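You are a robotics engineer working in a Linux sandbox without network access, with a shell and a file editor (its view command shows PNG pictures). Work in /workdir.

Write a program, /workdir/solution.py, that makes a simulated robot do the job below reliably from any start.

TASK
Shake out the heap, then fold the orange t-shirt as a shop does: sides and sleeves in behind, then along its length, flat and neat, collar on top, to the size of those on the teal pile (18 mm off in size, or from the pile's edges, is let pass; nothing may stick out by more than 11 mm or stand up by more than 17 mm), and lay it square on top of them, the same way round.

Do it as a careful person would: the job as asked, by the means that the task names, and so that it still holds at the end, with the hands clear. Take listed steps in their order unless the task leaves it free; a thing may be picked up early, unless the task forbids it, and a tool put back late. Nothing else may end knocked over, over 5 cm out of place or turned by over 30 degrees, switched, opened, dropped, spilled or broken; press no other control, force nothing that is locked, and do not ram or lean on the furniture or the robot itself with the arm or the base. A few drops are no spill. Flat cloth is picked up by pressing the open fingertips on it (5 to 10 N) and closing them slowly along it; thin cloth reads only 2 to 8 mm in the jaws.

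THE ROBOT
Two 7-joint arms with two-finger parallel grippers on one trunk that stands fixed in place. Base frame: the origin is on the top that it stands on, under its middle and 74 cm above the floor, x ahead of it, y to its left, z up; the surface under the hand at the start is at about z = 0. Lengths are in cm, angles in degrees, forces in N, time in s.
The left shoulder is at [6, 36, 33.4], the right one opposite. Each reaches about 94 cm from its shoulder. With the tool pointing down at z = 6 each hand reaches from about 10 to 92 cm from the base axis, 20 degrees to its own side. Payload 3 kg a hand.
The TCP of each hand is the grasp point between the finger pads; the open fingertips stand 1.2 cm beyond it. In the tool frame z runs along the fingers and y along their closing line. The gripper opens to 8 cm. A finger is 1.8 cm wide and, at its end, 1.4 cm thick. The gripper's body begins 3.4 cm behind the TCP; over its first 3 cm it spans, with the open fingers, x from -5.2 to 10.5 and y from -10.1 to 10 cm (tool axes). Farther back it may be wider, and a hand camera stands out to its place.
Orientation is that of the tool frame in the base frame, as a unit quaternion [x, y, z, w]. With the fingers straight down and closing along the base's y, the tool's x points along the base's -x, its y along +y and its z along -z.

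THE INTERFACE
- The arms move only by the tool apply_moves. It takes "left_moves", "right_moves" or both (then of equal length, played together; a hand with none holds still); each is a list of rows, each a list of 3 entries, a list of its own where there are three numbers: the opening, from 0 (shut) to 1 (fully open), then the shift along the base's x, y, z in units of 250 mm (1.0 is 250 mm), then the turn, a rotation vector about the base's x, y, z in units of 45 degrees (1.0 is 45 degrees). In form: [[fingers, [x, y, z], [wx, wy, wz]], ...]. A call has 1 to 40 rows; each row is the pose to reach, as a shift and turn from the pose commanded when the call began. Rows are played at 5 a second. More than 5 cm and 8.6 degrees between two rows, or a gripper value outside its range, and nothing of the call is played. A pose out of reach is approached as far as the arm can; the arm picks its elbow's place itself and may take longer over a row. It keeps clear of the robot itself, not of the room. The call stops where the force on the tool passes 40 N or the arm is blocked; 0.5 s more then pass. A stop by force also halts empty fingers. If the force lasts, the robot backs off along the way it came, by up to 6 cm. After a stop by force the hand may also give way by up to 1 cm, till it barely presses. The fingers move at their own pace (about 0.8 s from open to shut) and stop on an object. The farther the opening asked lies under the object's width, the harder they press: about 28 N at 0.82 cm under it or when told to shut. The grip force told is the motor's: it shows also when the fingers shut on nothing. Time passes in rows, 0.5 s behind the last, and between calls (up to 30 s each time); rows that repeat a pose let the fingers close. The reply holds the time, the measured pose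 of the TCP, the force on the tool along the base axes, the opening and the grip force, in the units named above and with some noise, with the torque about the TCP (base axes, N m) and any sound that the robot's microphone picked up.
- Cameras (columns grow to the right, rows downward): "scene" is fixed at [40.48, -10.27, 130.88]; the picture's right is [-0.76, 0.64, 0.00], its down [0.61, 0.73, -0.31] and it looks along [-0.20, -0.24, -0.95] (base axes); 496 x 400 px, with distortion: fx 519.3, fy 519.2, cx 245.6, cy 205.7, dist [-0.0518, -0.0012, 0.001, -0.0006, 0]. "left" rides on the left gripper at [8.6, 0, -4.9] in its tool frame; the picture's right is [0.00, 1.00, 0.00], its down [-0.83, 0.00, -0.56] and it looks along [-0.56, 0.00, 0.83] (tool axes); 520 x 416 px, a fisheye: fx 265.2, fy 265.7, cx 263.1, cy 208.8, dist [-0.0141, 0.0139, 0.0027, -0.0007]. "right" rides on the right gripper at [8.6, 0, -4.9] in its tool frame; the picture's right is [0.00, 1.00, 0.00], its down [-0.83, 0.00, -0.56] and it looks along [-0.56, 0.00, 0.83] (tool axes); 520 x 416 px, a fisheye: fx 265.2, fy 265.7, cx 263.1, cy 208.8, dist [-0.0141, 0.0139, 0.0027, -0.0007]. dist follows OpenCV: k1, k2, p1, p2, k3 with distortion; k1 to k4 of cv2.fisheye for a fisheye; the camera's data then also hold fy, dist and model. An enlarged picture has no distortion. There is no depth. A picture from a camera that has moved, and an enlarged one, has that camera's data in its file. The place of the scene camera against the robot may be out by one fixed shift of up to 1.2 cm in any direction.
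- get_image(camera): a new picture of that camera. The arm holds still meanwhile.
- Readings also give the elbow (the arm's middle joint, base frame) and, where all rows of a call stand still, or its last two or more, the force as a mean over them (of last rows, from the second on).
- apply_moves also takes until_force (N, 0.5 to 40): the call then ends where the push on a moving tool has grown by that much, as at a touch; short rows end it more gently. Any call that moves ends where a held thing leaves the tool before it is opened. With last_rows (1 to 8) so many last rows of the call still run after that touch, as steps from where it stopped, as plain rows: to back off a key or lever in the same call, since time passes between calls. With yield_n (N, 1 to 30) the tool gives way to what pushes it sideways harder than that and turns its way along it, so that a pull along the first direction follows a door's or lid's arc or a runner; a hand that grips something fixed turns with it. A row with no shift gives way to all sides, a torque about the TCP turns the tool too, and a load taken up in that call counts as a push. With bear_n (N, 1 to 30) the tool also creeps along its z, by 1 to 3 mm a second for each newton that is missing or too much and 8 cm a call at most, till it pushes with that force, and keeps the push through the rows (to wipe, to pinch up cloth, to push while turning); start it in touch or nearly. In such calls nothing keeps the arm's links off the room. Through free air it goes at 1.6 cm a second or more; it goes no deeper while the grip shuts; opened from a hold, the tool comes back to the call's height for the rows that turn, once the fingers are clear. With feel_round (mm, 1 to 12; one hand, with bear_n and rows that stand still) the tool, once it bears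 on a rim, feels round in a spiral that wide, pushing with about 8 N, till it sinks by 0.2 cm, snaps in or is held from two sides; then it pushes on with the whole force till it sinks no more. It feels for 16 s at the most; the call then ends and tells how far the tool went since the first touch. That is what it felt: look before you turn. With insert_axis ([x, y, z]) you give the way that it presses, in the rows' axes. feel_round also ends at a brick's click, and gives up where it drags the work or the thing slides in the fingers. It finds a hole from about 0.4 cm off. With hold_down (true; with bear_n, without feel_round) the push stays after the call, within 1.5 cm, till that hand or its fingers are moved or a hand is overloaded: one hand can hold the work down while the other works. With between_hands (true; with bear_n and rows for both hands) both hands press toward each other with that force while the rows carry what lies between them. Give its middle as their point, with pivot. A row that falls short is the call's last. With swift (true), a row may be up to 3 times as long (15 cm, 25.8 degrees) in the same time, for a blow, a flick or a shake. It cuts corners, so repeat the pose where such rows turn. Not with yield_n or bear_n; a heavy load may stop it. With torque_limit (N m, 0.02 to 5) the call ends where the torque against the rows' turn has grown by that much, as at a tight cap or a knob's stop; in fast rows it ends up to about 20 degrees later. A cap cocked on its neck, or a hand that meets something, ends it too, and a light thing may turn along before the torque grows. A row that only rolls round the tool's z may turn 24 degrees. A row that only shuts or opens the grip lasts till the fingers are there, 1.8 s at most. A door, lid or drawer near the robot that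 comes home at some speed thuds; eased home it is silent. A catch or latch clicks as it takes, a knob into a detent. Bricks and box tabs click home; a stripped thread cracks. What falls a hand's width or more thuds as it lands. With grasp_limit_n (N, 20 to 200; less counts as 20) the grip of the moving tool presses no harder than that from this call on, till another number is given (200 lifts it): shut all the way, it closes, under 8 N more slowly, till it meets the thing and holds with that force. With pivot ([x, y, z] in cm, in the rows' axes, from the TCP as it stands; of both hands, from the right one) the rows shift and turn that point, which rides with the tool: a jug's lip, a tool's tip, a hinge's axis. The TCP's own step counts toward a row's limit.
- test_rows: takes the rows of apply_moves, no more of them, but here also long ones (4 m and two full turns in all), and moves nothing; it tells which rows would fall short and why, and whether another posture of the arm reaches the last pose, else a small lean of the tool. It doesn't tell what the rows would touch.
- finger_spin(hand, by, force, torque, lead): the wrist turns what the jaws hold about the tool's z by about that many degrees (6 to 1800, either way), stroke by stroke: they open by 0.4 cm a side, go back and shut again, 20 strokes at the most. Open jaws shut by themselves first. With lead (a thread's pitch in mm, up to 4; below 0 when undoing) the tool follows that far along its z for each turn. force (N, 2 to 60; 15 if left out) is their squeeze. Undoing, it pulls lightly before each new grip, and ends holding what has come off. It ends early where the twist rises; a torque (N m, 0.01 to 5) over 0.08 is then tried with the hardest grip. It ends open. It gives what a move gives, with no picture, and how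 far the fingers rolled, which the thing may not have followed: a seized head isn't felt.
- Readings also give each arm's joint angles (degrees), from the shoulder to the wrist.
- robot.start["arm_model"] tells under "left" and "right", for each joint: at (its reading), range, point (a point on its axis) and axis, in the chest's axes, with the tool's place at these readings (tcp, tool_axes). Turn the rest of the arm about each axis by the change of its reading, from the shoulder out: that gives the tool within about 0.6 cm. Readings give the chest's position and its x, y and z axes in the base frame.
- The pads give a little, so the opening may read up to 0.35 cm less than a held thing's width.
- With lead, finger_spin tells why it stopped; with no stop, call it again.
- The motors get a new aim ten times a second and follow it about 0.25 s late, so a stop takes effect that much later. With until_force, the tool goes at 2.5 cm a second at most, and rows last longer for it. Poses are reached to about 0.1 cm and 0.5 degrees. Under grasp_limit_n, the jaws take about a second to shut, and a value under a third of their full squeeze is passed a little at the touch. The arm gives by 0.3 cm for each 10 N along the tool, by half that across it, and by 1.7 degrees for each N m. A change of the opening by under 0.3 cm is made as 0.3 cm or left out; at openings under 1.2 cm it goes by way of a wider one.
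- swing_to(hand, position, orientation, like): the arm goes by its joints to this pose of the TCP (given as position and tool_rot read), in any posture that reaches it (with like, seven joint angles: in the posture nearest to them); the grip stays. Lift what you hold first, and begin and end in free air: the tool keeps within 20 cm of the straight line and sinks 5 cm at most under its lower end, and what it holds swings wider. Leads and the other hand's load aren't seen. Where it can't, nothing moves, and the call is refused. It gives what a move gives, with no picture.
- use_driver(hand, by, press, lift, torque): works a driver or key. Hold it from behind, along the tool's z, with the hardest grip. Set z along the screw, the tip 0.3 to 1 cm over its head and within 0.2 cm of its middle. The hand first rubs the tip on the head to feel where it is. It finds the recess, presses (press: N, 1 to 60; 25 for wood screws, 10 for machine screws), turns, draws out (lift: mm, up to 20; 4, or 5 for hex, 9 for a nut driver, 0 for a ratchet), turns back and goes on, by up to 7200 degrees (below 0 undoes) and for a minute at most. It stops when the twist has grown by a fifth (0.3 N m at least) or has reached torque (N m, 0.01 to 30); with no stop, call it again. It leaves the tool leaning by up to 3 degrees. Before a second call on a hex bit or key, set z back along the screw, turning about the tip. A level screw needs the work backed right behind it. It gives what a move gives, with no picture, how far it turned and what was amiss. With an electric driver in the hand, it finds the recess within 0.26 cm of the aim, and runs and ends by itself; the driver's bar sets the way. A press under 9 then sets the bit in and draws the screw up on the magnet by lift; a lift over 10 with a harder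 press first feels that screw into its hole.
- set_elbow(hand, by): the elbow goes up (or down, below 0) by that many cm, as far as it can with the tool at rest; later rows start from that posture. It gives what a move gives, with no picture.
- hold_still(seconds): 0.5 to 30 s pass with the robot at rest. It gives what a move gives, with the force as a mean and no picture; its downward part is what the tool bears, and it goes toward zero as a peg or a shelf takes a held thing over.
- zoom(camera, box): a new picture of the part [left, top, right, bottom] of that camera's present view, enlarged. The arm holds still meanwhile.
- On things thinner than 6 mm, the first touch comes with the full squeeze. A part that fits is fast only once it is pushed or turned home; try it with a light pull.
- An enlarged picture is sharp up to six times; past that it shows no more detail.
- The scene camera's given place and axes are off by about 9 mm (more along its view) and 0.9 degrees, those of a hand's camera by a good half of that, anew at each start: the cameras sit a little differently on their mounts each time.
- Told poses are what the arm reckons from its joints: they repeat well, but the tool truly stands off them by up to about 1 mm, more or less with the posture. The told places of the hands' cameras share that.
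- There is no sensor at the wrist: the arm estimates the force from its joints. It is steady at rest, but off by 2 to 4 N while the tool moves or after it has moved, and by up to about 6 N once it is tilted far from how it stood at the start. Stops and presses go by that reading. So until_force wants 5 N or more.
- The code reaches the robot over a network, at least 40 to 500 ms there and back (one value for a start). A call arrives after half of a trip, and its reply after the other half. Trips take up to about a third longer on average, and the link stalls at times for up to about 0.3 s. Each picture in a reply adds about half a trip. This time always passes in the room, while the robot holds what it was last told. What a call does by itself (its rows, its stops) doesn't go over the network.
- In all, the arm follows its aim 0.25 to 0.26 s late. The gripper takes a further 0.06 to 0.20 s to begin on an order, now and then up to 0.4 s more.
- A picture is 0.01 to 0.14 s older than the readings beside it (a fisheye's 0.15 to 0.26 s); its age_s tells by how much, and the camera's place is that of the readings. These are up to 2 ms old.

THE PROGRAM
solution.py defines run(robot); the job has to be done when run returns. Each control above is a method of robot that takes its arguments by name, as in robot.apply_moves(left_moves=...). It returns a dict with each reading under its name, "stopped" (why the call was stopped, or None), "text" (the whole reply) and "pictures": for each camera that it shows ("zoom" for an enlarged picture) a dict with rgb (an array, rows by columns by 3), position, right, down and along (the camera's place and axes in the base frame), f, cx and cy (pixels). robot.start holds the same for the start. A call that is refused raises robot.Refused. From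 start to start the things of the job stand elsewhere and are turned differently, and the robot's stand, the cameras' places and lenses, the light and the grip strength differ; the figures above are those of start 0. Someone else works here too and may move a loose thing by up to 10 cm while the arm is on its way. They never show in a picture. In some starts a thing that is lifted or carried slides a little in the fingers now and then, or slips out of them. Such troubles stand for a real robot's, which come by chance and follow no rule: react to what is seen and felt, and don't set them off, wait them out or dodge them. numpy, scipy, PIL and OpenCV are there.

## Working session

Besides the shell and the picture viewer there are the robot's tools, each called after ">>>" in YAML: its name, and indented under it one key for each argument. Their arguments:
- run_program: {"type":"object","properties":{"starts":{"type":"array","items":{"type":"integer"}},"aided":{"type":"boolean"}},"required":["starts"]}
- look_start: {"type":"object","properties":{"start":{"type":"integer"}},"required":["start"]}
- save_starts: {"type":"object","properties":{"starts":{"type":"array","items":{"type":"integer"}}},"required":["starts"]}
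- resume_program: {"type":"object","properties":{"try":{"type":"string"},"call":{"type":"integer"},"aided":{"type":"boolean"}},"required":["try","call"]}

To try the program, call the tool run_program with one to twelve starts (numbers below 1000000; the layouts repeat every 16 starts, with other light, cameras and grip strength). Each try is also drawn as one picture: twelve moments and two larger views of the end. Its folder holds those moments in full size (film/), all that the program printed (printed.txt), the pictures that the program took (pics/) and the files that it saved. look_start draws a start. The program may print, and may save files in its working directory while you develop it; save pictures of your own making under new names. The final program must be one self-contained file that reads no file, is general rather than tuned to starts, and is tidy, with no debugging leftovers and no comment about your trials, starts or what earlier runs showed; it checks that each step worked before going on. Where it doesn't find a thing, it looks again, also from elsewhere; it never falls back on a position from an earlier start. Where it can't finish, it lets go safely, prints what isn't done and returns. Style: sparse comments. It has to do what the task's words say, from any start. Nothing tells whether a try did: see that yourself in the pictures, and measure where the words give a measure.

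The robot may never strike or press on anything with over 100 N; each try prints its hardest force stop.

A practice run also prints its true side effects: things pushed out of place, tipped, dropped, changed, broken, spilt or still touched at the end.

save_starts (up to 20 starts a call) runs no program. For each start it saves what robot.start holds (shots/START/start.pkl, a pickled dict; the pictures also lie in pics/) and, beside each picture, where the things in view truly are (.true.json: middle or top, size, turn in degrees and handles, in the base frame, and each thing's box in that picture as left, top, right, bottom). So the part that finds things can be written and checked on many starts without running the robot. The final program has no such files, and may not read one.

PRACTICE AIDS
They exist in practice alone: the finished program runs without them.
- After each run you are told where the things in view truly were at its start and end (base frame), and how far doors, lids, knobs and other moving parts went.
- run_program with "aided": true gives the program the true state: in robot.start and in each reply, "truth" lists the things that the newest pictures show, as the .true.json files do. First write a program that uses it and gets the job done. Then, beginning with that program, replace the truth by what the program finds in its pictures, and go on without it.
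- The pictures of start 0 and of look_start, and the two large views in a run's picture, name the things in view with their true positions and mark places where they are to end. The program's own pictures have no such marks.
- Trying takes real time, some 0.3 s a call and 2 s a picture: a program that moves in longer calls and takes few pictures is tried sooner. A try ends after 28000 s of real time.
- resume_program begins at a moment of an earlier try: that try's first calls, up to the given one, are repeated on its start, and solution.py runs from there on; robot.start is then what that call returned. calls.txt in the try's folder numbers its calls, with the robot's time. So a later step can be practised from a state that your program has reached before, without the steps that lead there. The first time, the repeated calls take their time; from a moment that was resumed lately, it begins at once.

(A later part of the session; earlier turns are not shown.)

```bash
cd /workdir; sed -n 1,420p solution.py
```

```text
"""Shake out the orange t-shirt, fold it as a shop does and lay it square on the teal pile.

The shirt is hung up and drawn in over the table's edge until it lies face down, collar to the right.
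Its sides are folded in, the shoulders are laid over onto the hem, and both hands carry it to the pile.
Lengths are in cm and angles in degrees, in the base frame.
"""
import numpy as np
import cv2
from scipy import ndimage, optimize, stats
from scipy.spatial.transform import Rotation as Rot

HANDS = ("left", "right")
OTHER = {"left": "right", "right": "left"}
SIDE = {"left": 1, "right": -1}
SHOULDER = {"left": np.array([6.0, 36.0, 33.4]), "right": np.array([6.0, -36.0, 33.4])}
DOWN = Rot.from_quat([0, 1, 0, 0])
TIP = 1.24
WRIST_NEAR, WRIST_FAR = 25.0, 69.5
BOX = (-6.0, 66.0, -96.0, 80.0)
RES = 0.2


def unit(v):
    v = np.asarray(v, float)
    return v / max(np.linalg.norm(v), 1e-9)


def at(xy, z):
    return np.array([xy[0], xy[1], z], float)


def heading(v):
    return np.degrees(np.arctan2(v[1], v[0]))


def tool(yaw=0.0, lean=0.0, roll=0.0):
    """Fingers down, closing across `yaw`; lean swings them toward the camera's side, roll to the left."""
    return Rot.from_euler("ZXY", [yaw, roll, lean], degrees=True) * DOWN


def wrist_gap(hand, pos, rot):
    axis = rot.apply([0, 0, 1])
    v = SHOULDER[hand] - (pos - 20.7 * axis)
    along = np.sum(v * axis, -1)
    return np.hypot(np.sqrt(np.maximum(np.sum(v * v, -1) - along**2, 0)) - 8.8, along)


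def eased(hand, pos, rot, near):
    """The least lean toward or away from the shoulder that keeps the wrist in reach."""
    gap = wrist_gap(hand, pos, rot)
    if near <= gap <= WRIST_FAR:
        return rot
    out = pos - SHOULDER[hand]
    axis = unit([out[1], -out[0], 0]) * (1 if gap > WRIST_FAR else -1)
    turns = Rot.from_rotvec(np.arange(0, 80, 0.5)[:, None] * axis, degrees=True) * rot
    gaps = wrist_gap(hand, pos, turns)
    return turns[int(np.argmin(np.maximum(0, np.maximum(gaps - WRIST_FAR, near - gaps))))]


class Arms:
    def __init__(self, robot):
        self.robot = robot
        self.last = robot.start
        self.pos, self.rot, self.aim = {}, {}, {}
        self.sync()
        self.grip = {h: min(1.0, robot.start[h + "_opening"] / 8) * (robot.start[h + "_grip_force"] < 5) for h in HANDS}

    def sync(self, hands=HANDS):
        for h in hands:
            self.pos[h] = np.array(self.last[h + "_position"], float)
            self.rot[h] = Rot.from_quat(self.last[h + "_tool_rot"])
            t = self.rot[h] * DOWN.inv()
            yaw, roll, lean = t.as_euler("ZXY", degrees=True)
            low = -150 if h == "left" else -60
            self.aim.setdefault(h, np.array([(yaw - low + 90) % 360 + low - 90, lean, roll]))

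    def play(self, paths, **kw):
        n = max(len(p) for p in paths.values())
        paths = {h: list(p) + [p[-1]] * (n - len(p)) for h, p in paths.items()}
        for i in range(0, n, 40):
            args = {}
            for h, path in paths.items():
                args[h + "_moves"] = [[float(g), ((p - self.pos[h]) / 25).tolist(),
                                       ((r * self.rot[h].inv()).as_rotvec(degrees=True) / 45).tolist()]
                                      for p, r, g in path[i:i + 40]]
            self.last = self.robot.apply_moves(**args, **kw)
            for h, path in paths.items():
                p, r, g = path[i:i + 40][-1]
                self.pos[h], self.rot[h], self.grip[h] = np.array(p, float), r, g
            if self.last["stopped"] or "out of reach" in self.last["text"]:
                self.sync(paths)
                return False
        return True

    def plan(self, ways, step, turn, near):
        """ways: for each hand equally many (position, (yaw, lean), grip); None keeps a value."""
        state = {h: (self.pos[h], self.aim[h], self.grip[h]) for h in ways}
        off = {h: (self.rot[h] * eased(h, self.pos[h], tool(*self.aim[h]), near).inv()).as_rotvec() for h in ways}
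        rows = {h: [] for h in ways}
        for k in range(len(next(iter(ways.values())))):
            legs = {}
            for h in ways:
                new = (list(ways[h][k]) + [None] * 3)[:3]
                new = [a if b is None else np.array(b, float) for a, b in zip(state[h], new)]
                new[1] = np.r_[new[1], 0][:3]
                legs[h], state[h] = (state[h], new), new

            def pose(h, t):
                (p0, a0, _), (p1, a1, g) = legs[h]
                p = p0 + (p1 - p0) * t
                return p, Rot.from_rotvec(off[h] * (1 - t) * (k == 0)) * eased(h, p, tool(*(a0 + (a1 - a0) * t)), near), float(g)

            ts = np.linspace(0, 1, 33)
            cost = np.full(32, 1e-6)
            for h in ways:
                fine = [pose(h, t) for t in ts]
                cost = np.maximum(cost, [max(np.linalg.norm(b[0] - a[0]) / step, np.degrees((b[1] * a[1].inv()).magnitude()) / turn)
                                         for a, b in zip(fine, fine[1:])])
            total = np.r_[0, np.cumsum(cost)]
            n = int(np.ceil(total[-1]))
            for t in np.interp(np.arange(1, n + 1) / n * total[-1], total, ts):
                for h in ways:
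                    rows[h].append(pose(h, t))
        return rows, {h: state[h][1] for h in ways}

    def go(self, step=4.5, turn=7.5, near=WRIST_NEAR, **ways):
        rows, aim = self.plan(ways, step, turn, near)
        self.aim.update(aim)
        return self.play(rows, **({"swift": True} if step > 5 or turn > 8.6 else {}))

    def swing(self, hand, pos, aim, like):
        """Go to a pose in free air and arrive there in a given posture."""
        try:
            self.last = self.robot.swing_to(hand=hand, position=[float(v) for v in pos], orientation=tool(*aim).as_quat().tolist(), like=like)
        except self.robot.Refused:
            return self.go(**{hand: [(pos, aim)]})
        self.aim[hand] = np.r_[aim, 0][:3].astype(float)
        self.sync([hand])
        return not self.last["stopped"]

    def pinch(self, hands, force):
        paths = {h: [(self.pos[h], self.rot[h], self.grip[h] * k) for k in (1, 1, 0.5, 0)] for h in hands}
        if not self.play(paths, bear_n=force):
            self.play({h: [(self.pos[h], self.rot[h], 0)] * 2 for h in hands})
        self.sync(hands)


def project(pic, pts):
    d = np.asarray(pts, float) - pic["position"]
    x, y, z = d @ pic["right"], d @ pic["down"], d @ pic["along"]
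    k = pic.get("dist")
    if pic.get("model") == "fisheye":
        r = np.hypot(x, y) + 1e-9
        t = np.arctan2(r, z)
        s = t * (1 + k[0] * t**2 + k[1] * t**4 + k[2] * t**6 + k[3] * t**8) / r
        u, v, bad = x * s, y * s, t > 1.05
    else:
        bad = z < 1e-3
        z = np.where(bad, 1, z)
        u, v = x / z, y / z
    return np.where(bad[..., None], -1e4, np.stack([pic["f"] * u + pic["cx"], pic.get("fy", pic["f"]) * v + pic["cy"]], -1))


def plane(box, res, z=0.0):
    X, Y = np.meshgrid(np.arange(box[0], box[1], res), np.arange(box[2], box[3], res), indexing="ij")
    return np.stack([X, Y, np.full_like(X, z)], -1)


def sample(pic, image, pts):
    uv = project(pic, pts).astype(np.float32)
    return cv2.remap(image, uv[..., 0], uv[..., 1], cv2.INTER_LINEAR)


def ortho(pic, box, res, z=0.0):
    return sample(pic, pic["rgb"], plane(box, res, z))


def hues(pic):
    log = np.log(cv2.GaussianBlur(pic["rgb"].astype(np.float32), (0, 0), 0.8) + 3)
    return np.dstack([log[..., 0] - log[..., 1], log[..., 1] - log[..., 2], log[..., 0]])


def wood_hue(pic):
    h = sample(pic, hues(pic), plane((-5, 50, -85, 70), 0.5)).reshape(-1, 3)
    h = h[(h[:, 2] > 3.5) & (h[:, 1] > 0.12) & (h[:, 0] > -0.1)]
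    h = h[h[:, 0] < np.percentile(h[:, 0], 25) + 0.1]
    return np.median(h[:, :2], 0)


def orange(pic, wood):
    h = hues(pic)
    return np.where((h[..., 1] > wood[1] - 0.08) & (h[..., 2] > 2.3), h[..., 0] - wood[0], 0).astype(np.float32)


def biggest(mask):
    lab, n = ndimage.label(mask)
    return lab == 1 + np.argmax(np.bincount(lab.ravel())[1:]) if n else mask


def pad_marks(pic, points):
    """Where the upper inner corners of the two finger pads show, near where they are expected."""
    red = np.log(pic["rgb"][..., 0] + 8.0)
    rise_v, rise_u = [ndimage.gaussian_filter(red, 1.2, order=o) for o in ((1, 0), (0, 1))]
    top, inner = -ndimage.uniform_filter1d(rise_v, 15, 1), ndimage.uniform_filter1d(rise_u, 13, 0)
    marks = []
    for s, (u, v) in zip((-1, 1), np.round(project(pic, points)).astype(int)):
        V, U = np.mgrid[v - 36:v + 37, u - 36:u + 37]
        edges = np.array([top[V, U + 15 * s], -s * inner[V + 22, U]])
        score = np.sum(np.minimum(edges, 0.12) + 0.2 * edges, 0) - 0.05 * red[V + 14, U + 13 * s]
        marks.append([U.flat[score.argmax()], V.flat[score.argmax()]])
    return np.array(marks, float)


def mount_error(pic, pos, rot, opening):
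    """How far the hand's camera sits from its given place, in the tool's axes; None if the pads were not made out."""
    corners = pos + rot.apply([[0.57, s * (opening / 2 - 0.1), 1.19] for s in (-1, 1)])
    marks = pad_marks(pic, corners)
    fit = optimize.least_squares(lambda d: (project(pic, corners - rot.apply(d)) - marks).ravel(), np.zeros(3))
    if np.abs(fit.fun).max() < 2.5 and np.linalg.norm(fit.x) < 3.6:
        return fit.x


# ---------------------------------------------------------------- the shirt's cut
# u runs across the shirt from its middle, v down it from the line of the neck points.
HALF_CUT = np.array([[0, 1.3], [3, 1.0], [5.65, 0], [6.8, 1.0], [16, 4.5], [27.3, 11.5], [21.5, 21], [17.4, 19.6], [16.6, 47.4], [0, 47.4]])
CUT = np.vstack([HALF_CUT, HALF_CUT[-2:0:-1] * [-1, 1]])
LENGTH = 47.4
NECK, HEM = HALF_CUT[2], HALF_CUT[8]
SHOULDER_GRIP, CUFF_GRIP, HEM_GRIP = np.array([[11.5, 4.1], [25.5, 12.2], [16, 46.8]])


def cut_distance():
    grid = np.zeros((1400, 1400), np.uint8)
    cv2.fillPoly(grid, [np.round((CUT[:, ::-1] + [45, 70]) * 10).astype(np.int32)], 1)
    return ((ndimage.distance_transform_edt(1 - grid) - ndimage.distance_transform_edt(grid)) / 10).astype(np.float32)


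CUT_DISTANCE = cut_distance()


def across(v):
    return np.array([-v[1], v[0]])


def toward(angle):
    return np.array([np.cos(np.radians(angle)), np.sin(np.radians(angle))])


class Lie:
    """The cut laid on the table, perhaps with one straight fold; the part with the neck stays in place."""

    def __init__(self, q):
        self.q = np.array(q, float)
        self.down = toward(q[2])
        self.side = across(self.down)
        self.axes = np.array([self.side * q[3], self.down * q[3] + self.side * q[4]])
        self.origin = self.q[:2] - np.array([0, LENGTH / 2]) @ self.axes
        self.fold = (toward(q[5]), q[6] + toward(q[5]) @ self.q[:2]) if len(q) > 5 else None
        self.miss = 1.0

    def depth(self, xy):
        return xy @ self.fold[0] - self.fold[1] if self.fold else np.full(np.shape(xy)[:-1], 99.0)

    def mirror(self, xy):
        return xy - 2 * self.depth(xy)[..., None] * self.fold[0]

    def unfolded(self, uv):
        return self.origin + np.asarray(uv, float) @ self.axes

    def place(self, uv):
        xy = self.unfolded(uv)
        return np.where(self.depth(xy)[..., None] < 0, self.mirror(xy), xy) if self.fold else xy

    def cut(self, xy):
        return (np.asarray(xy, float) - self.origin) @ np.linalg.inv(self.axes)

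    def layer(self, xy):
        return ndimage.map_coordinates(CUT_DISTANCE, ((self.cut(xy).reshape(-1, 2) + [70, 45]) * 10).T, order=1, mode="nearest")

    def bare(self, uv):
        """How far this point of the cut lies from the part on the other side of the fold."""
        return self.layer(self.mirror(self.unfolded(uv)))[0]

    def outside(self, xy):
        if not self.fold:
            return self.layer(xy)
        return np.maximum(np.minimum(self.layer(xy), self.layer(self.mirror(xy))), -self.depth(xy))


def folded_guesses(view):
    """Rough lies, turned every way, that have their fold on one of the outline's long edges."""
    pts = view.xy[view.shirt]
    mid = pts.mean(0)
    inner = plane((-28, 28, 0, LENGTH), 2.0)[..., :2].reshape(-1, 2)
    inner = inner[Lie([LENGTH / 2, 0, 0, 1, 0]).layer(inner[:, ::-1]) < 0]
    hull = cv2.approxPolyDP(cv2.convexHull(pts.astype(np.float32)), 1.5, True)[:, 0]
    for a, b in sorted(zip(hull, np.roll(hull, -1, 0)), key=lambda e: -np.linalg.norm(e[0] - e[1]))[:3]:
        t = unit(b - a)
        n = across(t) * np.sign(across(t) @ (mid - a))
        for angle in range(0, 360, 12):
            for gap in range(-22, 22, 4):
                q = np.array([*(a + n * gap), angle, 1, 0, heading(n), -gap])
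                q[:2] += t * ((mid - Lie(q).place(inner).mean(0)) @ t)
                if Lie(q).depth(Lie(q).origin) > -3:
                    yield q


def fit_lie(view, guesses, within=True):
    """The lie whose outline best matches the shirt's; `miss` is the share of area that differs."""
    near = ndimage.distance_transform_edt(~view.shirt) * RES < 14
    known = (view.shirt | view.table) & near & within

    def cells(k):
        keep = known[::k, ::k]
        return view.xy[::k, ::k][keep], view.shirt[::k, ::k][keep].astype(float), (k * RES) ** 2

    def errors(q, grid, soft):
        xy, seen, area = grid
        e = (np.clip(0.5 - Lie(q).outside(xy) / soft, 0, 1) - seen) * np.sqrt(area)
        return np.r_[e, (q[3] - 1) * 120, q[4] * 60]

    def refine(q, grid, soft):
        scale = np.array([1, 1, 3, 0.03, 0.03, 3, 1])[:len(q)]
        r = optimize.least_squares(lambda d: errors(q + (d - 1) * scale, grid, soft), np.ones(len(q)), diff_step=0.03, max_nfev=25)
        return r.cost, q + (r.x - 1) * scale

    coarse, fine = cells(10), cells(3)
    guesses = sorted(np.array(list(guesses), float), key=lambda q: np.sum(errors(q, coarse, 4) ** 2))
    rough = sorted((refine(q, coarse, 4) for q in guesses[:20]), key=lambda r: r[0])
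    unlike = {round(q[2] / 30): q for cost, q in rough[::-1] if cost < 2 * rough[0][0]}
    lie = Lie(min((refine(q, fine, 1.2) for q in unlike.values()), key=lambda r: r[0])[1])
    lie.miss = np.mean((lie.outside(fine[0]) < 0) != (fine[1] > 0)) / np.mean(fine[1])
    return lie


class View:
    """Pictures laid onto a level plane and sorted into shirt, pile, table and unknown."""

    def __init__(self, shots, z=0.4):
        P = plane(BOX, RES, z)
        self.xy = P[..., :2]
        best = np.full(P.shape[:2], np.inf)
        hue = np.zeros(P.shape, np.float32)
        for pic, wood in shots:
            h = sample(pic, hues(pic), P)
            far = np.linalg.norm(P - pic["position"], axis=2) ** 2 / pic["position"][2] / pic["f"]
            h[..., :2] -= wood
            use = (sample(pic, np.ones(pic["rgb"].shape[:2], np.float32), P) > 0.999) & (h[..., 2] > 2.3)
            far = np.where((h[..., 1] < -0.13) & (h[..., 0] > -0.3), far * 100, far)
            use &= far < best
            hue[use], best[use] = h[use], far[use]
        seen = np.isfinite(best)
        warm = seen & (hue[..., 1] > -0.1)
        self.shirt = ndimage.binary_fill_holes(biggest(ndimage.binary_opening(warm & (hue[..., 0] > 0.15), iterations=2)))
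        self.table = warm & (np.abs(hue[..., 0]) < 0.15) & ~self.shirt
        self.pile = ndimage.binary_fill_holes(biggest(ndimage.binary_opening(seen & (hue[..., 0] < -0.3), iterations=2)))

    def area(self):
        return self.shirt.sum() * RES**2


def neckline(pic, neck, down, z):
    """How well the deep seam of a front collar shows below about this middle of the neck, from 0 to 1; only one half of it is looked at."""
    res = 0.08
    U, V = np.mgrid[-9.4:3.4:res, -1.2:11:res]
    u = np.linspace(-6.2, 0, 90)
    best = 0
    for turn in range(-12, 13, 4):
        d = toward(heading(down) + turn)
        xy = neck + U[..., None] * across(d) + V[..., None] * d
        grey = ndimage.gaussian_filter(np.log(sample(pic, pic["rgb"], np.dstack([xy, np.full_like(U, z)])).sum(2) + 10.0), 1.6)
        for bend in (0.75, 0.87, 1, 1.12):
            arc = np.round(np.c_[u + 6.2, 5.7 - 6.1 * bend * np.abs(u / 6.8) ** 2.2] / res).astype(int)
            parts = []
            for part in np.split(arc, 6):
                mean = np.mean([grey[i:i + 80, j:j + 80] for i, j in part], 0)
                step = np.round(across(unit(part[-1] - part[0])) * 6).astype(int)
                beside = np.minimum(np.roll(mean, step, (0, 1)), np.roll(mean, -step, (0, 1)))
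                parts.append(ndimage.maximum_filter(beside - mean, 3)[8:-8, 8:-8])
            best = max(best, np.minimum(np.array(parts) / 0.06, 1).mean(0).max())
    return best


def relief(a, b, centre, z):
    """Places about a centre and their heights, from two pictures taken side by side."""
    res = 0.06
    P = plane((centre[0] - 17, centre[0] + 17, centre[1] - 17, centre[1] + 17), res, z)

    def texture(pic):
        g = np.log(sample(pic, pic["rgb"], P).sum(2, dtype=np.float32) + 10)
        g = cv2.GaussianBlur(g, (0, 0), 0.7) - cv2.GaussianBlur(g, (0, 0), 6)
        return np.clip(128 + 45 * g / (np.sqrt(cv2.GaussianBlur(g * g, (0, 0), 8)) + 0.004), 0, 255).astype(np.uint8)

    matcher = cv2.DISOpticalFlow_create(cv2.DISOPTICAL_FLOW_PRESET_MEDIUM)
    matcher.setFinestScale(0)
    matcher.setPatchSize(12)
    base = (b["position"] - a["position"])[:2]
    shift = -res * matcher.calc(texture(a), texture(b), None)[..., ::-1] @ unit(base)
    heights = z + (a["position"][2] - z) * shift / (np.linalg.norm(base) + shift)
    return P[::4, ::4, :2], ndimage.median_filter(heights[::4, ::4], 7)


def rim(pts, centre, along):
    """How far an outline lies from a centre, mostly and at most, on its four sides: ahead, left, behind, right."""
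    sides = []
    for d in (along, across(along), -along, -across(along)):
        out, run = (pts - centre) @ d, (pts - centre) @ across(d)
        far = [out[np.abs(run - b) < 0.5].max() for b in np.linspace(*np.percentile(run, [8, 92]), 30)]
        sides.append((np.percentile(far, 70), out.max()))
    return np.array(sides).T + RES / 2


class Setback(Exception):
    pass


def expect(fine, otherwise):
    if not fine:
        raise Setback(otherwise)
```

```bash
cd /workdir; sed -n 421,800p solution.py
```

```text
def close_to(xy, places, radius):
    return any(np.linalg.norm(xy - p) < radius for p in places)


def wrapped(hand, xy, yaw):
    """The same yaw, counted from the middle of the wrist's range, and how far from that middle it is."""
    middle = heading(np.asarray(xy)[:2] - SHOULDER[hand][:2]) - 45 * SIDE[hand]
    off = (yaw - middle + 180) % 360 - 180
    return middle + off, abs(off)


def across_reach(hand, xy):
    """Whether a hand keeps far enough from the other arm's base here."""
    return np.linalg.norm(xy - SHOULDER[OTHER[hand]][:2]) >= 20.5


def clear_of_bases(pos, rot):
    body = pos + np.array([[0, 7.5, -6], [0, -7.5, -6], [8, 0, -6], [0, 0, -20]]) @ np.swapaxes(rot.as_matrix(), -1, -2)
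    return np.all([np.linalg.norm((body - base)[..., :2], axis=-1).min(-1) > 15 for base in SHOULDER.values()], 0)


def pinch_aim(hand, xy, yaw, lean=0):
    """The (yaw, lean) nearest to the wanted one with which the hand reaches xy, or None."""
    change, leans = [a.ravel() for a in np.meshgrid(np.arange(-90, 270, 10.0), np.arange(-16, 31, 2.0))]
    yaws, off = wrapped(hand, xy, yaw + change)
    rot = Rot.from_euler("ZY", np.c_[yaws, leans], degrees=True) * DOWN
    gap = wrist_gap(hand, at(xy, 1.6), rot)
    fine = (off < 152) & (gap > WRIST_NEAR + 2) & (gap < WRIST_FAR - 0.5) & clear_of_bases(at(xy, 1.6), rot)
    cost = np.abs((change + 90) % 180 - 90) / 20 + np.abs(leans - lean) / 6 + 2.0 * (change > 90)
    if fine.any() and across_reach(hand, xy):
        k = np.argmin(np.where(fine, cost, np.inf))
        return yaws[k], leans[k]


def snap(view, xy, margin, front):
    """The point nearest to xy that lies `margin` inside the shirt's outline and well on the table."""
    inside = ndimage.distance_transform_edt(~view.table) * RES
    pts = view.xy[view.shirt & (np.abs(inside - margin) < 0.15) & (view.xy[..., 0] < front - 2.8)]
    expect(len(pts), "the shirt's outline is not as expected")
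    return pts[np.argmin(np.linalg.norm(pts - xy, axis=1))]


def edge_line(pts, down, sign, skip=(7, 3)):
    """A side edge as a point and a direction; sign picks the side."""
    v, u = pts @ down, pts @ across(down) * sign
    bins = np.arange(v.min() + skip[0], v.max() - skip[1], 1.0)
    expect(len(bins) > 3, "the shirt's outline is not as expected")
    far = np.array([u[np.abs(v - b) < 0.5].max() for b in bins])
    slope, offset = stats.siegelslopes(far, bins)
    point = down * bins.mean() + across(down) * sign * (offset + slope * bins.mean() + RES / 2)
    return point, unit(down + across(down) * sign * slope)


def crossing(line, down, v):
    """The point of a line (a point and a direction) that lies v along `down`."""
    point, along = line
    return point + along * (v - point @ down) / (along @ down)


def ends(pts, point, down):
    """Where a line through the shirt enters and leaves it."""
    v = ((pts - point) @ down)[np.abs((pts - point) @ across(down)) < 0.6]
    expect(len(v), "the shirt's outline is not as expected")
    return point + down * v.min(), point + down * v.max()


def peak(pts, near, direction, radius):
    """The farthest point in a direction among those near a place."""
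    pts = pts[np.linalg.norm(pts - near, axis=1) < radius]
    expect(len(pts), "the shirt's outline is not as expected")
    return pts[pts @ direction > (pts @ direction).max() - 0.25].mean(0)


class Strip:
    """The shirt with both sides folded in, measured along its middle."""

    def __init__(self, view, down, skip=(6, 3)):
        self.pts = view.xy[view.shirt]
        self.edges = [edge_line(self.pts, down, s, skip) for s in (1, -1)]
        self.down = unit(self.edges[0][1] + self.edges[1][1])
        self.side = across(self.down)
        v = self.pts @ self.down
        self.top, self.bottom = v.min(), v.max()
        self.neck = np.percentile(v, 0.3) - 0.3

    def edge(self, k, v):
        return crossing(self.edges[k], self.down, v)

    def middle(self, v):
        return (self.edge(0, v) + self.edge(1, v)) / 2

    def width(self, v):
        return (self.edge(0, v) - self.edge(1, v)) @ self.side

    def bulge(self):
        return max((sign * (self.pts - point) @ across(along)).max() for sign, (point, along) in zip((1, -1), self.edges))

    def end(self, v, u, k):
        return ends(self.pts, self.middle(v) + u * self.side, self.down)[k]


LOOK = ([44, 33, 48], (0, 22), 1)
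PARK = {"left": ([40, 64, 44], (-45, 0), 1), "right": ([38, -38, 38], (45, 0), 1)}
POSTURE = {"left": [4, -17, 0, 113, 1, 106, 4], "right": [-4, -44, 0, 151, 0, 73, -49]}
FACING = {"left": -90, "right": 90}
LEFTWARD = np.array([0, 1.0])
PILE_TOP = 4.1
HANG = 16.5
PATIENCE = 900


class Job:
    def __init__(self, robot):
        self.robot, self.arms = robot, Arms(robot)
        self.mount = {h: np.zeros(3) for h in HANDS}
        self.wood, self.pinched = {}, {}
        self.let_go, self.tried = [], []
        self.pile_left = 0

    def late(self):
        return self.arms.last["time_s"] - self.robot.start["time_s"] > PATIENCE

    def insist(self, fine, otherwise):
        """A flaw is a reason to start over for as long as there is time for that."""
        expect(fine or self.late(), otherwise)

    def go(self, **ways):
        if not self.arms.go(**ways):
            raise Setback(self.arms.last["stopped"] or "a place was out of reach")

    def picture(self, hand):
        pic = self.placed(hand, self.robot.get_image(camera=hand)["pictures"][hand])
        if hand not in self.wood:
            self.wood[hand] = wood_hue(pic)
        return pic

    def placed(self, hand, pic):
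        return dict(pic, position=pic["position"] + self.arms.rot[hand].apply(self.mount[hand]))

    def zoom(self, pic, xy, half, z=0.5):
        uv = project(pic, np.array([[xy[0] + a, xy[1] + b, z] for a in (-half, half) for b in (-half, half)]))
        h, w = pic["rgb"].shape[:2]
        lo, hi = np.maximum(uv.min(0), 0), np.minimum(uv.max(0), [w - 1, h - 1])
        return self.placed("left", self.robot.zoom(camera="left", box=[int(v) for v in (*lo, *hi)])["pictures"]["zoom"])

    def calibrate(self):
        """Find each hand camera's true place from where it shows the fingers."""
        todo = list(HANDS)
        for shift in (0, 9, -9):
            self.go(**{h: [([38, {"left": 33, "right": -66}[h] + shift, 24], (0, 40), 0.6), (), ()] for h in todo})
            for h in list(todo):
                reply = self.robot.get_image(camera=h)
                error = mount_error(reply["pictures"][h], np.array(self.arms.last[h + "_position"]), self.arms.rot[h], self.arms.last[h + "_opening"])
                if error is not None:
                    self.mount[h] = error
                    todo.remove(h)
            if not todo:
                return

    def view(self, *hands, z=0.4):
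        self.shots = [(self.picture(h), self.wood[h]) for h in hands]
        return View(self.shots, z)

    def shirt_below(self, hand, z=0.4):
        view = self.view(hand, z=z)
        expect(view.shirt.any(), "the shirt is not where it was")
        return view.xy[view.shirt]

    def settle(self, slack=28, **poses):
        """Take the empty hands to poses in free air, with the arms in their usual postures."""
        arms = self.arms
        near = {h: [([36, arms.pos[h][1], max(arms.pos[h][2], 26)],)] for h in poses if arms.pos[h][0] < 32}
        if near:
            arms.go(**near)
        arrived = arms.go(**{h: [pose, ()] for h, pose in poses.items()})
        for h, pose in poses.items():
            if not arrived or np.abs(np.array(arms.last[h + "_joint angles"]) - POSTURE[h]).max() > slack:
                arms.swing(h, *pose[:2], POSTURE[h])

    def look(self, z=0.4):
        self.settle(left=LOOK, right=PARK["right"])
        view = self.view("left", z=z)
        if not view.shirt.any() or view.xy[view.shirt][:, 1].min() < self.pile_left - 5:
            view = self.look_wide()
        return view

    def look_wide(self):
        """Look over the whole table with both hands, and from other places if the shirt does not show."""
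        for left, right in ((LOOK[0], [36, -45, 35]), ([46, 5, 50], [42, -62, 48]), ([48, 55, 50], [46, -22, 50])):
            self.go(left=[(left, *LOOK[1:]), ()], right=[(right, (0, 20), 1), ()])
            view = self.view("left", "right")
            if view.area() > 120:
                return view
        raise Setback("the shirt is nowhere to be seen")

    def holds(self, hand):
        return self.arms.grip[hand] == 0 and self.arms.last[hand + "_opening"] > 0.12

    def take(self, opening=0.5, top=0.4, above=12, force=7, **spots):
        """Pinch the cloth at each hand's (xy, aim)."""
        arms = self.arms
        self.tried += [xy for xy, _ in spots.values()]
        expect(all(aim for _, aim in spots.values()), "the cloth lies out of reach")
        for _ in range(3):
            self.go(**{h: [(at(xy, top + above), aim, opening), (at(xy, top + 4),), (at(xy, top + 1.7),)] for h, (xy, aim) in spots.items()})
            arms.pinch(list(spots), force)
            self.pinched.update({h: (xy, across(toward(aim[0])) * opening * 4) for h, (xy, aim) in spots.items()})
            spots = {h: s for h, s in spots.items() if not self.holds(h)}
            if not spots:
                return
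            opening, above = min(1, opening + 0.15), 4
            self.go(**{h: [(arms.pos[h] + [0, 0, 3],), (None, None, opening)] for h in spots})
        raise Setback("the cloth would not come between the fingers")

    def lift(self, *hands, by=5):
        arms = self.arms
        self.go(**{h: [(arms.pos[h] + [0, 0, by],), ()] for h in hands})
        arms.sync(hands)
        expect(all(self.holds(h) for h in hands), "the cloth slipped from the fingers")

    def span(self):
        """The length of cloth left between the two pinches."""
        (a, gather_a), (b, gather_b) = self.pinched["left"], self.pinched["right"]
        return np.linalg.norm(a - b) - abs(gather_a @ unit(a - b)) - abs(gather_b @ unit(a - b))

    def tighten(self, most):
        """Move the left hand outward until the resting right hand feels the cloth pull; gives the span that just keeps it taut."""
        arms = self.arms
        rest = arms.last["right_force"][1]
        for _ in range(int(most / 2)):
            expect(arms.play({"left": [(arms.pos["left"] + [0, 2, 0], arms.rot["left"], 0)] * 4}), "the cloth slipped from the fingers")
            pull = arms.last["right_force"][1] - rest
            if pull > 1.5:
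                break
        return np.linalg.norm(arms.pos["left"] - arms.pos["right"]) - max(pull - 2, 0) / 1.6

    def release(self, *hands, opening=0.35, away=(0, 0, 11)):
        arms = self.arms
        self.let_go, self.tried = [arms.pos[h][:2] for h in hands], []
        arms.play({h: [(arms.pos[h], arms.rot[h], opening)] for h in hands})
        arms.go(**{h: [(arms.pos[h] + [0, 0, 3], None, opening), (arms.pos[h] + [0, 0, 3] + away,)] for h in hands})

    def put_down(self):
        """Lay down whatever the hands still hold and take them clear."""
        arms = self.arms
        arms.sync()
        held = [h for h in HANDS if self.holds(h) and arms.pos[h][2] > 9]
        free = [h for h in HANDS if h not in held]
        if free:
            arms.play({h: [(arms.pos[h] + [0, 0, 1], arms.rot[h], max(0.5, arms.grip[h]))] for h in free})
            arms.go(**{h: [(at(arms.pos[h], max(arms.pos[h][2], 22)),)] for h in free})
            for h in free:
                arms.go(**{h: [PARK[h]]})
        if len(held) > 1 and np.linalg.norm(arms.pos["left"] - arms.pos["right"]) < 30:
            middle, y = (arms.pos["left"] + arms.pos["right"]) / 2, max(self.pile_left + 18, 25)
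            arms.go(**{h: [(arms.pos[h] - middle + p,) for p in (at(middle, max(middle[2], 25)), [39, y, 25], [39, y, 4])] for h in held})
            self.release(*held)
        elif held:
            y = {"right": max(self.pile_left + 11, 20), "left": 52 if len(held) > 1 else 40}
            arms.go(**{h: [(at(arms.pos[h], 55),), ([46, y[h], 55], (FACING[h], 0))] for h in held})
            for _ in range(2):
                if arms.go(**{h: [([46, y[h], 25], (FACING[h], 0)), ([29, y[h], 4],)] for h in held}):
                    break
            self.release(*held)

    def shake(self, *hands, depth=9):
        arms = self.arms
        strokes = {h: [(arms.pos[h] - [0, 0, depth * s], arms.rot[h], 0) for s in (1, 0, 1, 0, 0)] for h in hands}
        expect(arms.play(strokes, swift=True), "the shake was cut short")

    def survey(self):
        self.calibrate()
        view = self.look_wide()
        self.front = np.median([view.xy[column, j, 0].max() for j, column in enumerate(view.table.T) if column.any()])
        self.find_pile(np.median(view.xy[view.pile][:, 1]) if view.pile.any() else 0)
        return view

    def find_pile(self, y):
        """Measure the pile from above: its middle, its size and the way from its collar to its fold."""
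        for shift in (12, 2, 26, -10):
            self.go(left=[([42, max(y + shift, -22), 46], (0, 22), 1), ()])
            view = self.view("left", z=2.8)
            pts = view.xy[view.pile].astype(np.float32)
            if not len(pts):
                continue
            centre, size, angle = cv2.minAreaRect(pts)
            along = toward(angle + 90 * (size[1] > size[0]))
            close = self.zoom(self.shots[0][0], centre, 16, 4)
            scores = [neckline(close, centre - max(size) / 2 * d, d, 4) for d in (along, -along)]
            if 18 < min(size) and max(size) < 28 and len(pts) * RES**2 > 0.9 * np.prod(size) and abs(scores[0] - scores[1]) > 0.2:
                self.centre, self.along = np.array(centre), along * np.sign(scores[0] - scores[1])
                self.width, self.length = min(size) + 0.55, max(size) + 0.8
                self.pile, self.pile_left = pts[::7], pts[:, 1].max()
                return
        raise Setback("the teal pile is nowhere to be seen")

    def hang_length(self, watcher):
        pic, pos = self.picture(watcher), self.arms.pos[OTHER[watcher]]
        side = at(across(unit((pos - pic["position"])[:2])), 0)
        S, Z = np.meshgrid(np.arange(-25, 25, RES), np.arange(0, pos[2], RES))
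        P = at(pos, 0) + S[..., None] * side + Z[..., None] * np.array([0, 0, 1])
        seen = biggest(ndimage.binary_opening(sample(pic, orange(pic, self.wood[watcher]), P) > 0.15, iterations=2))
        expect(seen.any(), "nothing hangs from the hand")
        return pos[2] - Z[seen].min()

    def grip_at(self, hand, xy, yaw, lean=0):
        """A hand's (xy, aim) if it can pinch there well clear of the pile, else None."""
        aim = pinch_aim(hand, xy, yaw, lean)
        if aim and np.linalg.norm(self.pile - xy, axis=1).min() > 6.5 and not close_to(xy, self.tried, 4):
            return xy, aim

    def sharp_corner(self, view):
        """The most pointed corner of the outline that a hand can pinch upright, if possible not one that was just held."""
        cover = ndimage.gaussian_filter(view.shirt.astype(float), 1.5 / RES)
        edge = view.shirt & ndimage.binary_dilation(view.table, iterations=3) & (view.xy[..., 0] < self.front - 2)
        edge &= ~ndimage.binary_erosion(view.shirt)
        pts, found = view.xy[view.shirt], []
        for tip, blunt in sorted(zip(view.xy[edge], cover[edge]), key=lambda c: c[1])[:400:4]:
            d = unit(tip - pts[np.linalg.norm(pts - tip, axis=1) < 4].mean(0))
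            hand = "right" if tip[1] < 27 else "left"
            grip = self.grip_at(hand, tip - 1.5 * d, heading(d), 10)
            if grip:
                awkward = abs(grip[1][1] - 10) + abs((grip[1][0] - heading(d) + 180) % 360 - 180) / 10
                found.append((blunt + 0.003 * awkward + 0.1 * (hand == "left") + 0.25 * close_to(tip, self.let_go, 7), hand, grip))
        return min(found, key=lambda f: f[0])[1:] if found else None

    def any_grip(self, view):
        """A hand, a grip and its height: on a corner of the shirt, else on a part that lies on the pile."""
        corner = self.sharp_corner(view)
        if corner:
            return *corner, 0.4
        view = View(self.shots, PILE_TOP + 1.5)
        pts = view.xy[ndimage.binary_erosion(view.shirt, iterations=10)]
        pts = pts[np.all(np.abs((pts - self.centre) @ np.c_[self.along, across(self.along)]) < [self.length / 2 - 2.5, self.width / 2 - 2.5], 1)]
        expect(len(pts), "no corner of the shirt is in reach")
        xy = pts[np.argmax(pts @ (across(self.along) - self.along))]
        return "right", (xy, pinch_aim("right", xy, heading(self.along) + 90)), PILE_TOP + 1.6

    def known_grip(self, view, lie, hand, point, margin=1.3):
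        """A grip on a point of the cut, if that is in reach: the right hand's on the upper part, the left hand's on the hem."""
        turn, doubt = {"right": (-90, 3.5), "left": (170, 7.5)}[hand]
        xy = snap(view, lie.place(point), margin, self.front)
        if np.linalg.norm(xy - lie.place(point)) < doubt:
            return self.grip_at(hand, xy, heading(lie.place(point + [0, 0.1]) - lie.place(point)) + turn)

    def by_side(self, view, lie):
        """The move that takes a shoulder and the hem corner below it, if each lies bare or at the end of the fold."""
        for mirror in ([-1, 1], [1, 1]):
            top, low = SHOULDER_GRIP * mirror, HEM_GRIP * mirror
            if all(lie.bare(p) > clear or abs(lie.depth(lie.unfolded(p))) < 6 for p, clear in ((top, 5.5), (low, 3))):
                right, left = self.known_grip(view, lie, "right", top), self.known_grip(view, lie, "left", low)
                if right and left and left[0][1] > right[0][1] + 12:
                    return self.lay_open, right, left

    def by_tip(self, view, lie):
        """The move that takes a bare cuff or hem corner; from there the shirt hangs along its diagonal."""
        for hand, point in (("right", CUFF_GRIP), ("left", HEM_GRIP)):
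            for tip in sorted((point, point * [-1, 1]), key=lie.bare, reverse=True):
                if lie.bare(tip) > 0.5 and (grip := self.known_grip(view, lie, hand, tip, 1.6)):
                    return self.spread, hand, grip

    def spread(self, hand, grip, top=0.4):
        """Shake the shirt from one hand, pinch its lowest tip with the other and lay it down between the two."""
        other, s, xy = OTHER[hand], SIDE[hand], grip[0]
        self.go(**{other: [PARK[other]]})
        self.take(top=top, above=21, **{hand: grip})
        self.lift(hand)
        self.go(**{hand: [([max(xy[0], 38), min(xy[1], 37 + 15 * s), 62], (FACING[hand] / 2, 0))]})
        self.go(**{hand: [([38, 25 + 5 * s, 66], (FACING[hand], 0))], other: [([40, 25 - 41 * s, 42], (FACING[other], -38), 1)]})
        self.shake(hand)
        self.robot.hold_still(seconds=0.8)
        length = self.hang_length(other)
        self.go(**{hand: [([38, 25 - 11 * s, length + 3],), ([38, 25 + 19 * s, max(length - 24, 12)],)]})
        self.go(**{other: [([38, 25 - 15 * s, 22], (FACING[other], 0), 0.6), ()]})
        pts = self.shirt_below(other)
        score = pts @ [-0.18, -s]
        tip = pts[score > score.max() - 0.7].mean(0)
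        xy = tip + 1.8 * unit(pts[np.linalg.norm(pts - tip, axis=1) < 5].mean(0) - tip)
        self.take(0.55, **{other: (xy, pinch_aim(other, xy, FACING[other]))})
```

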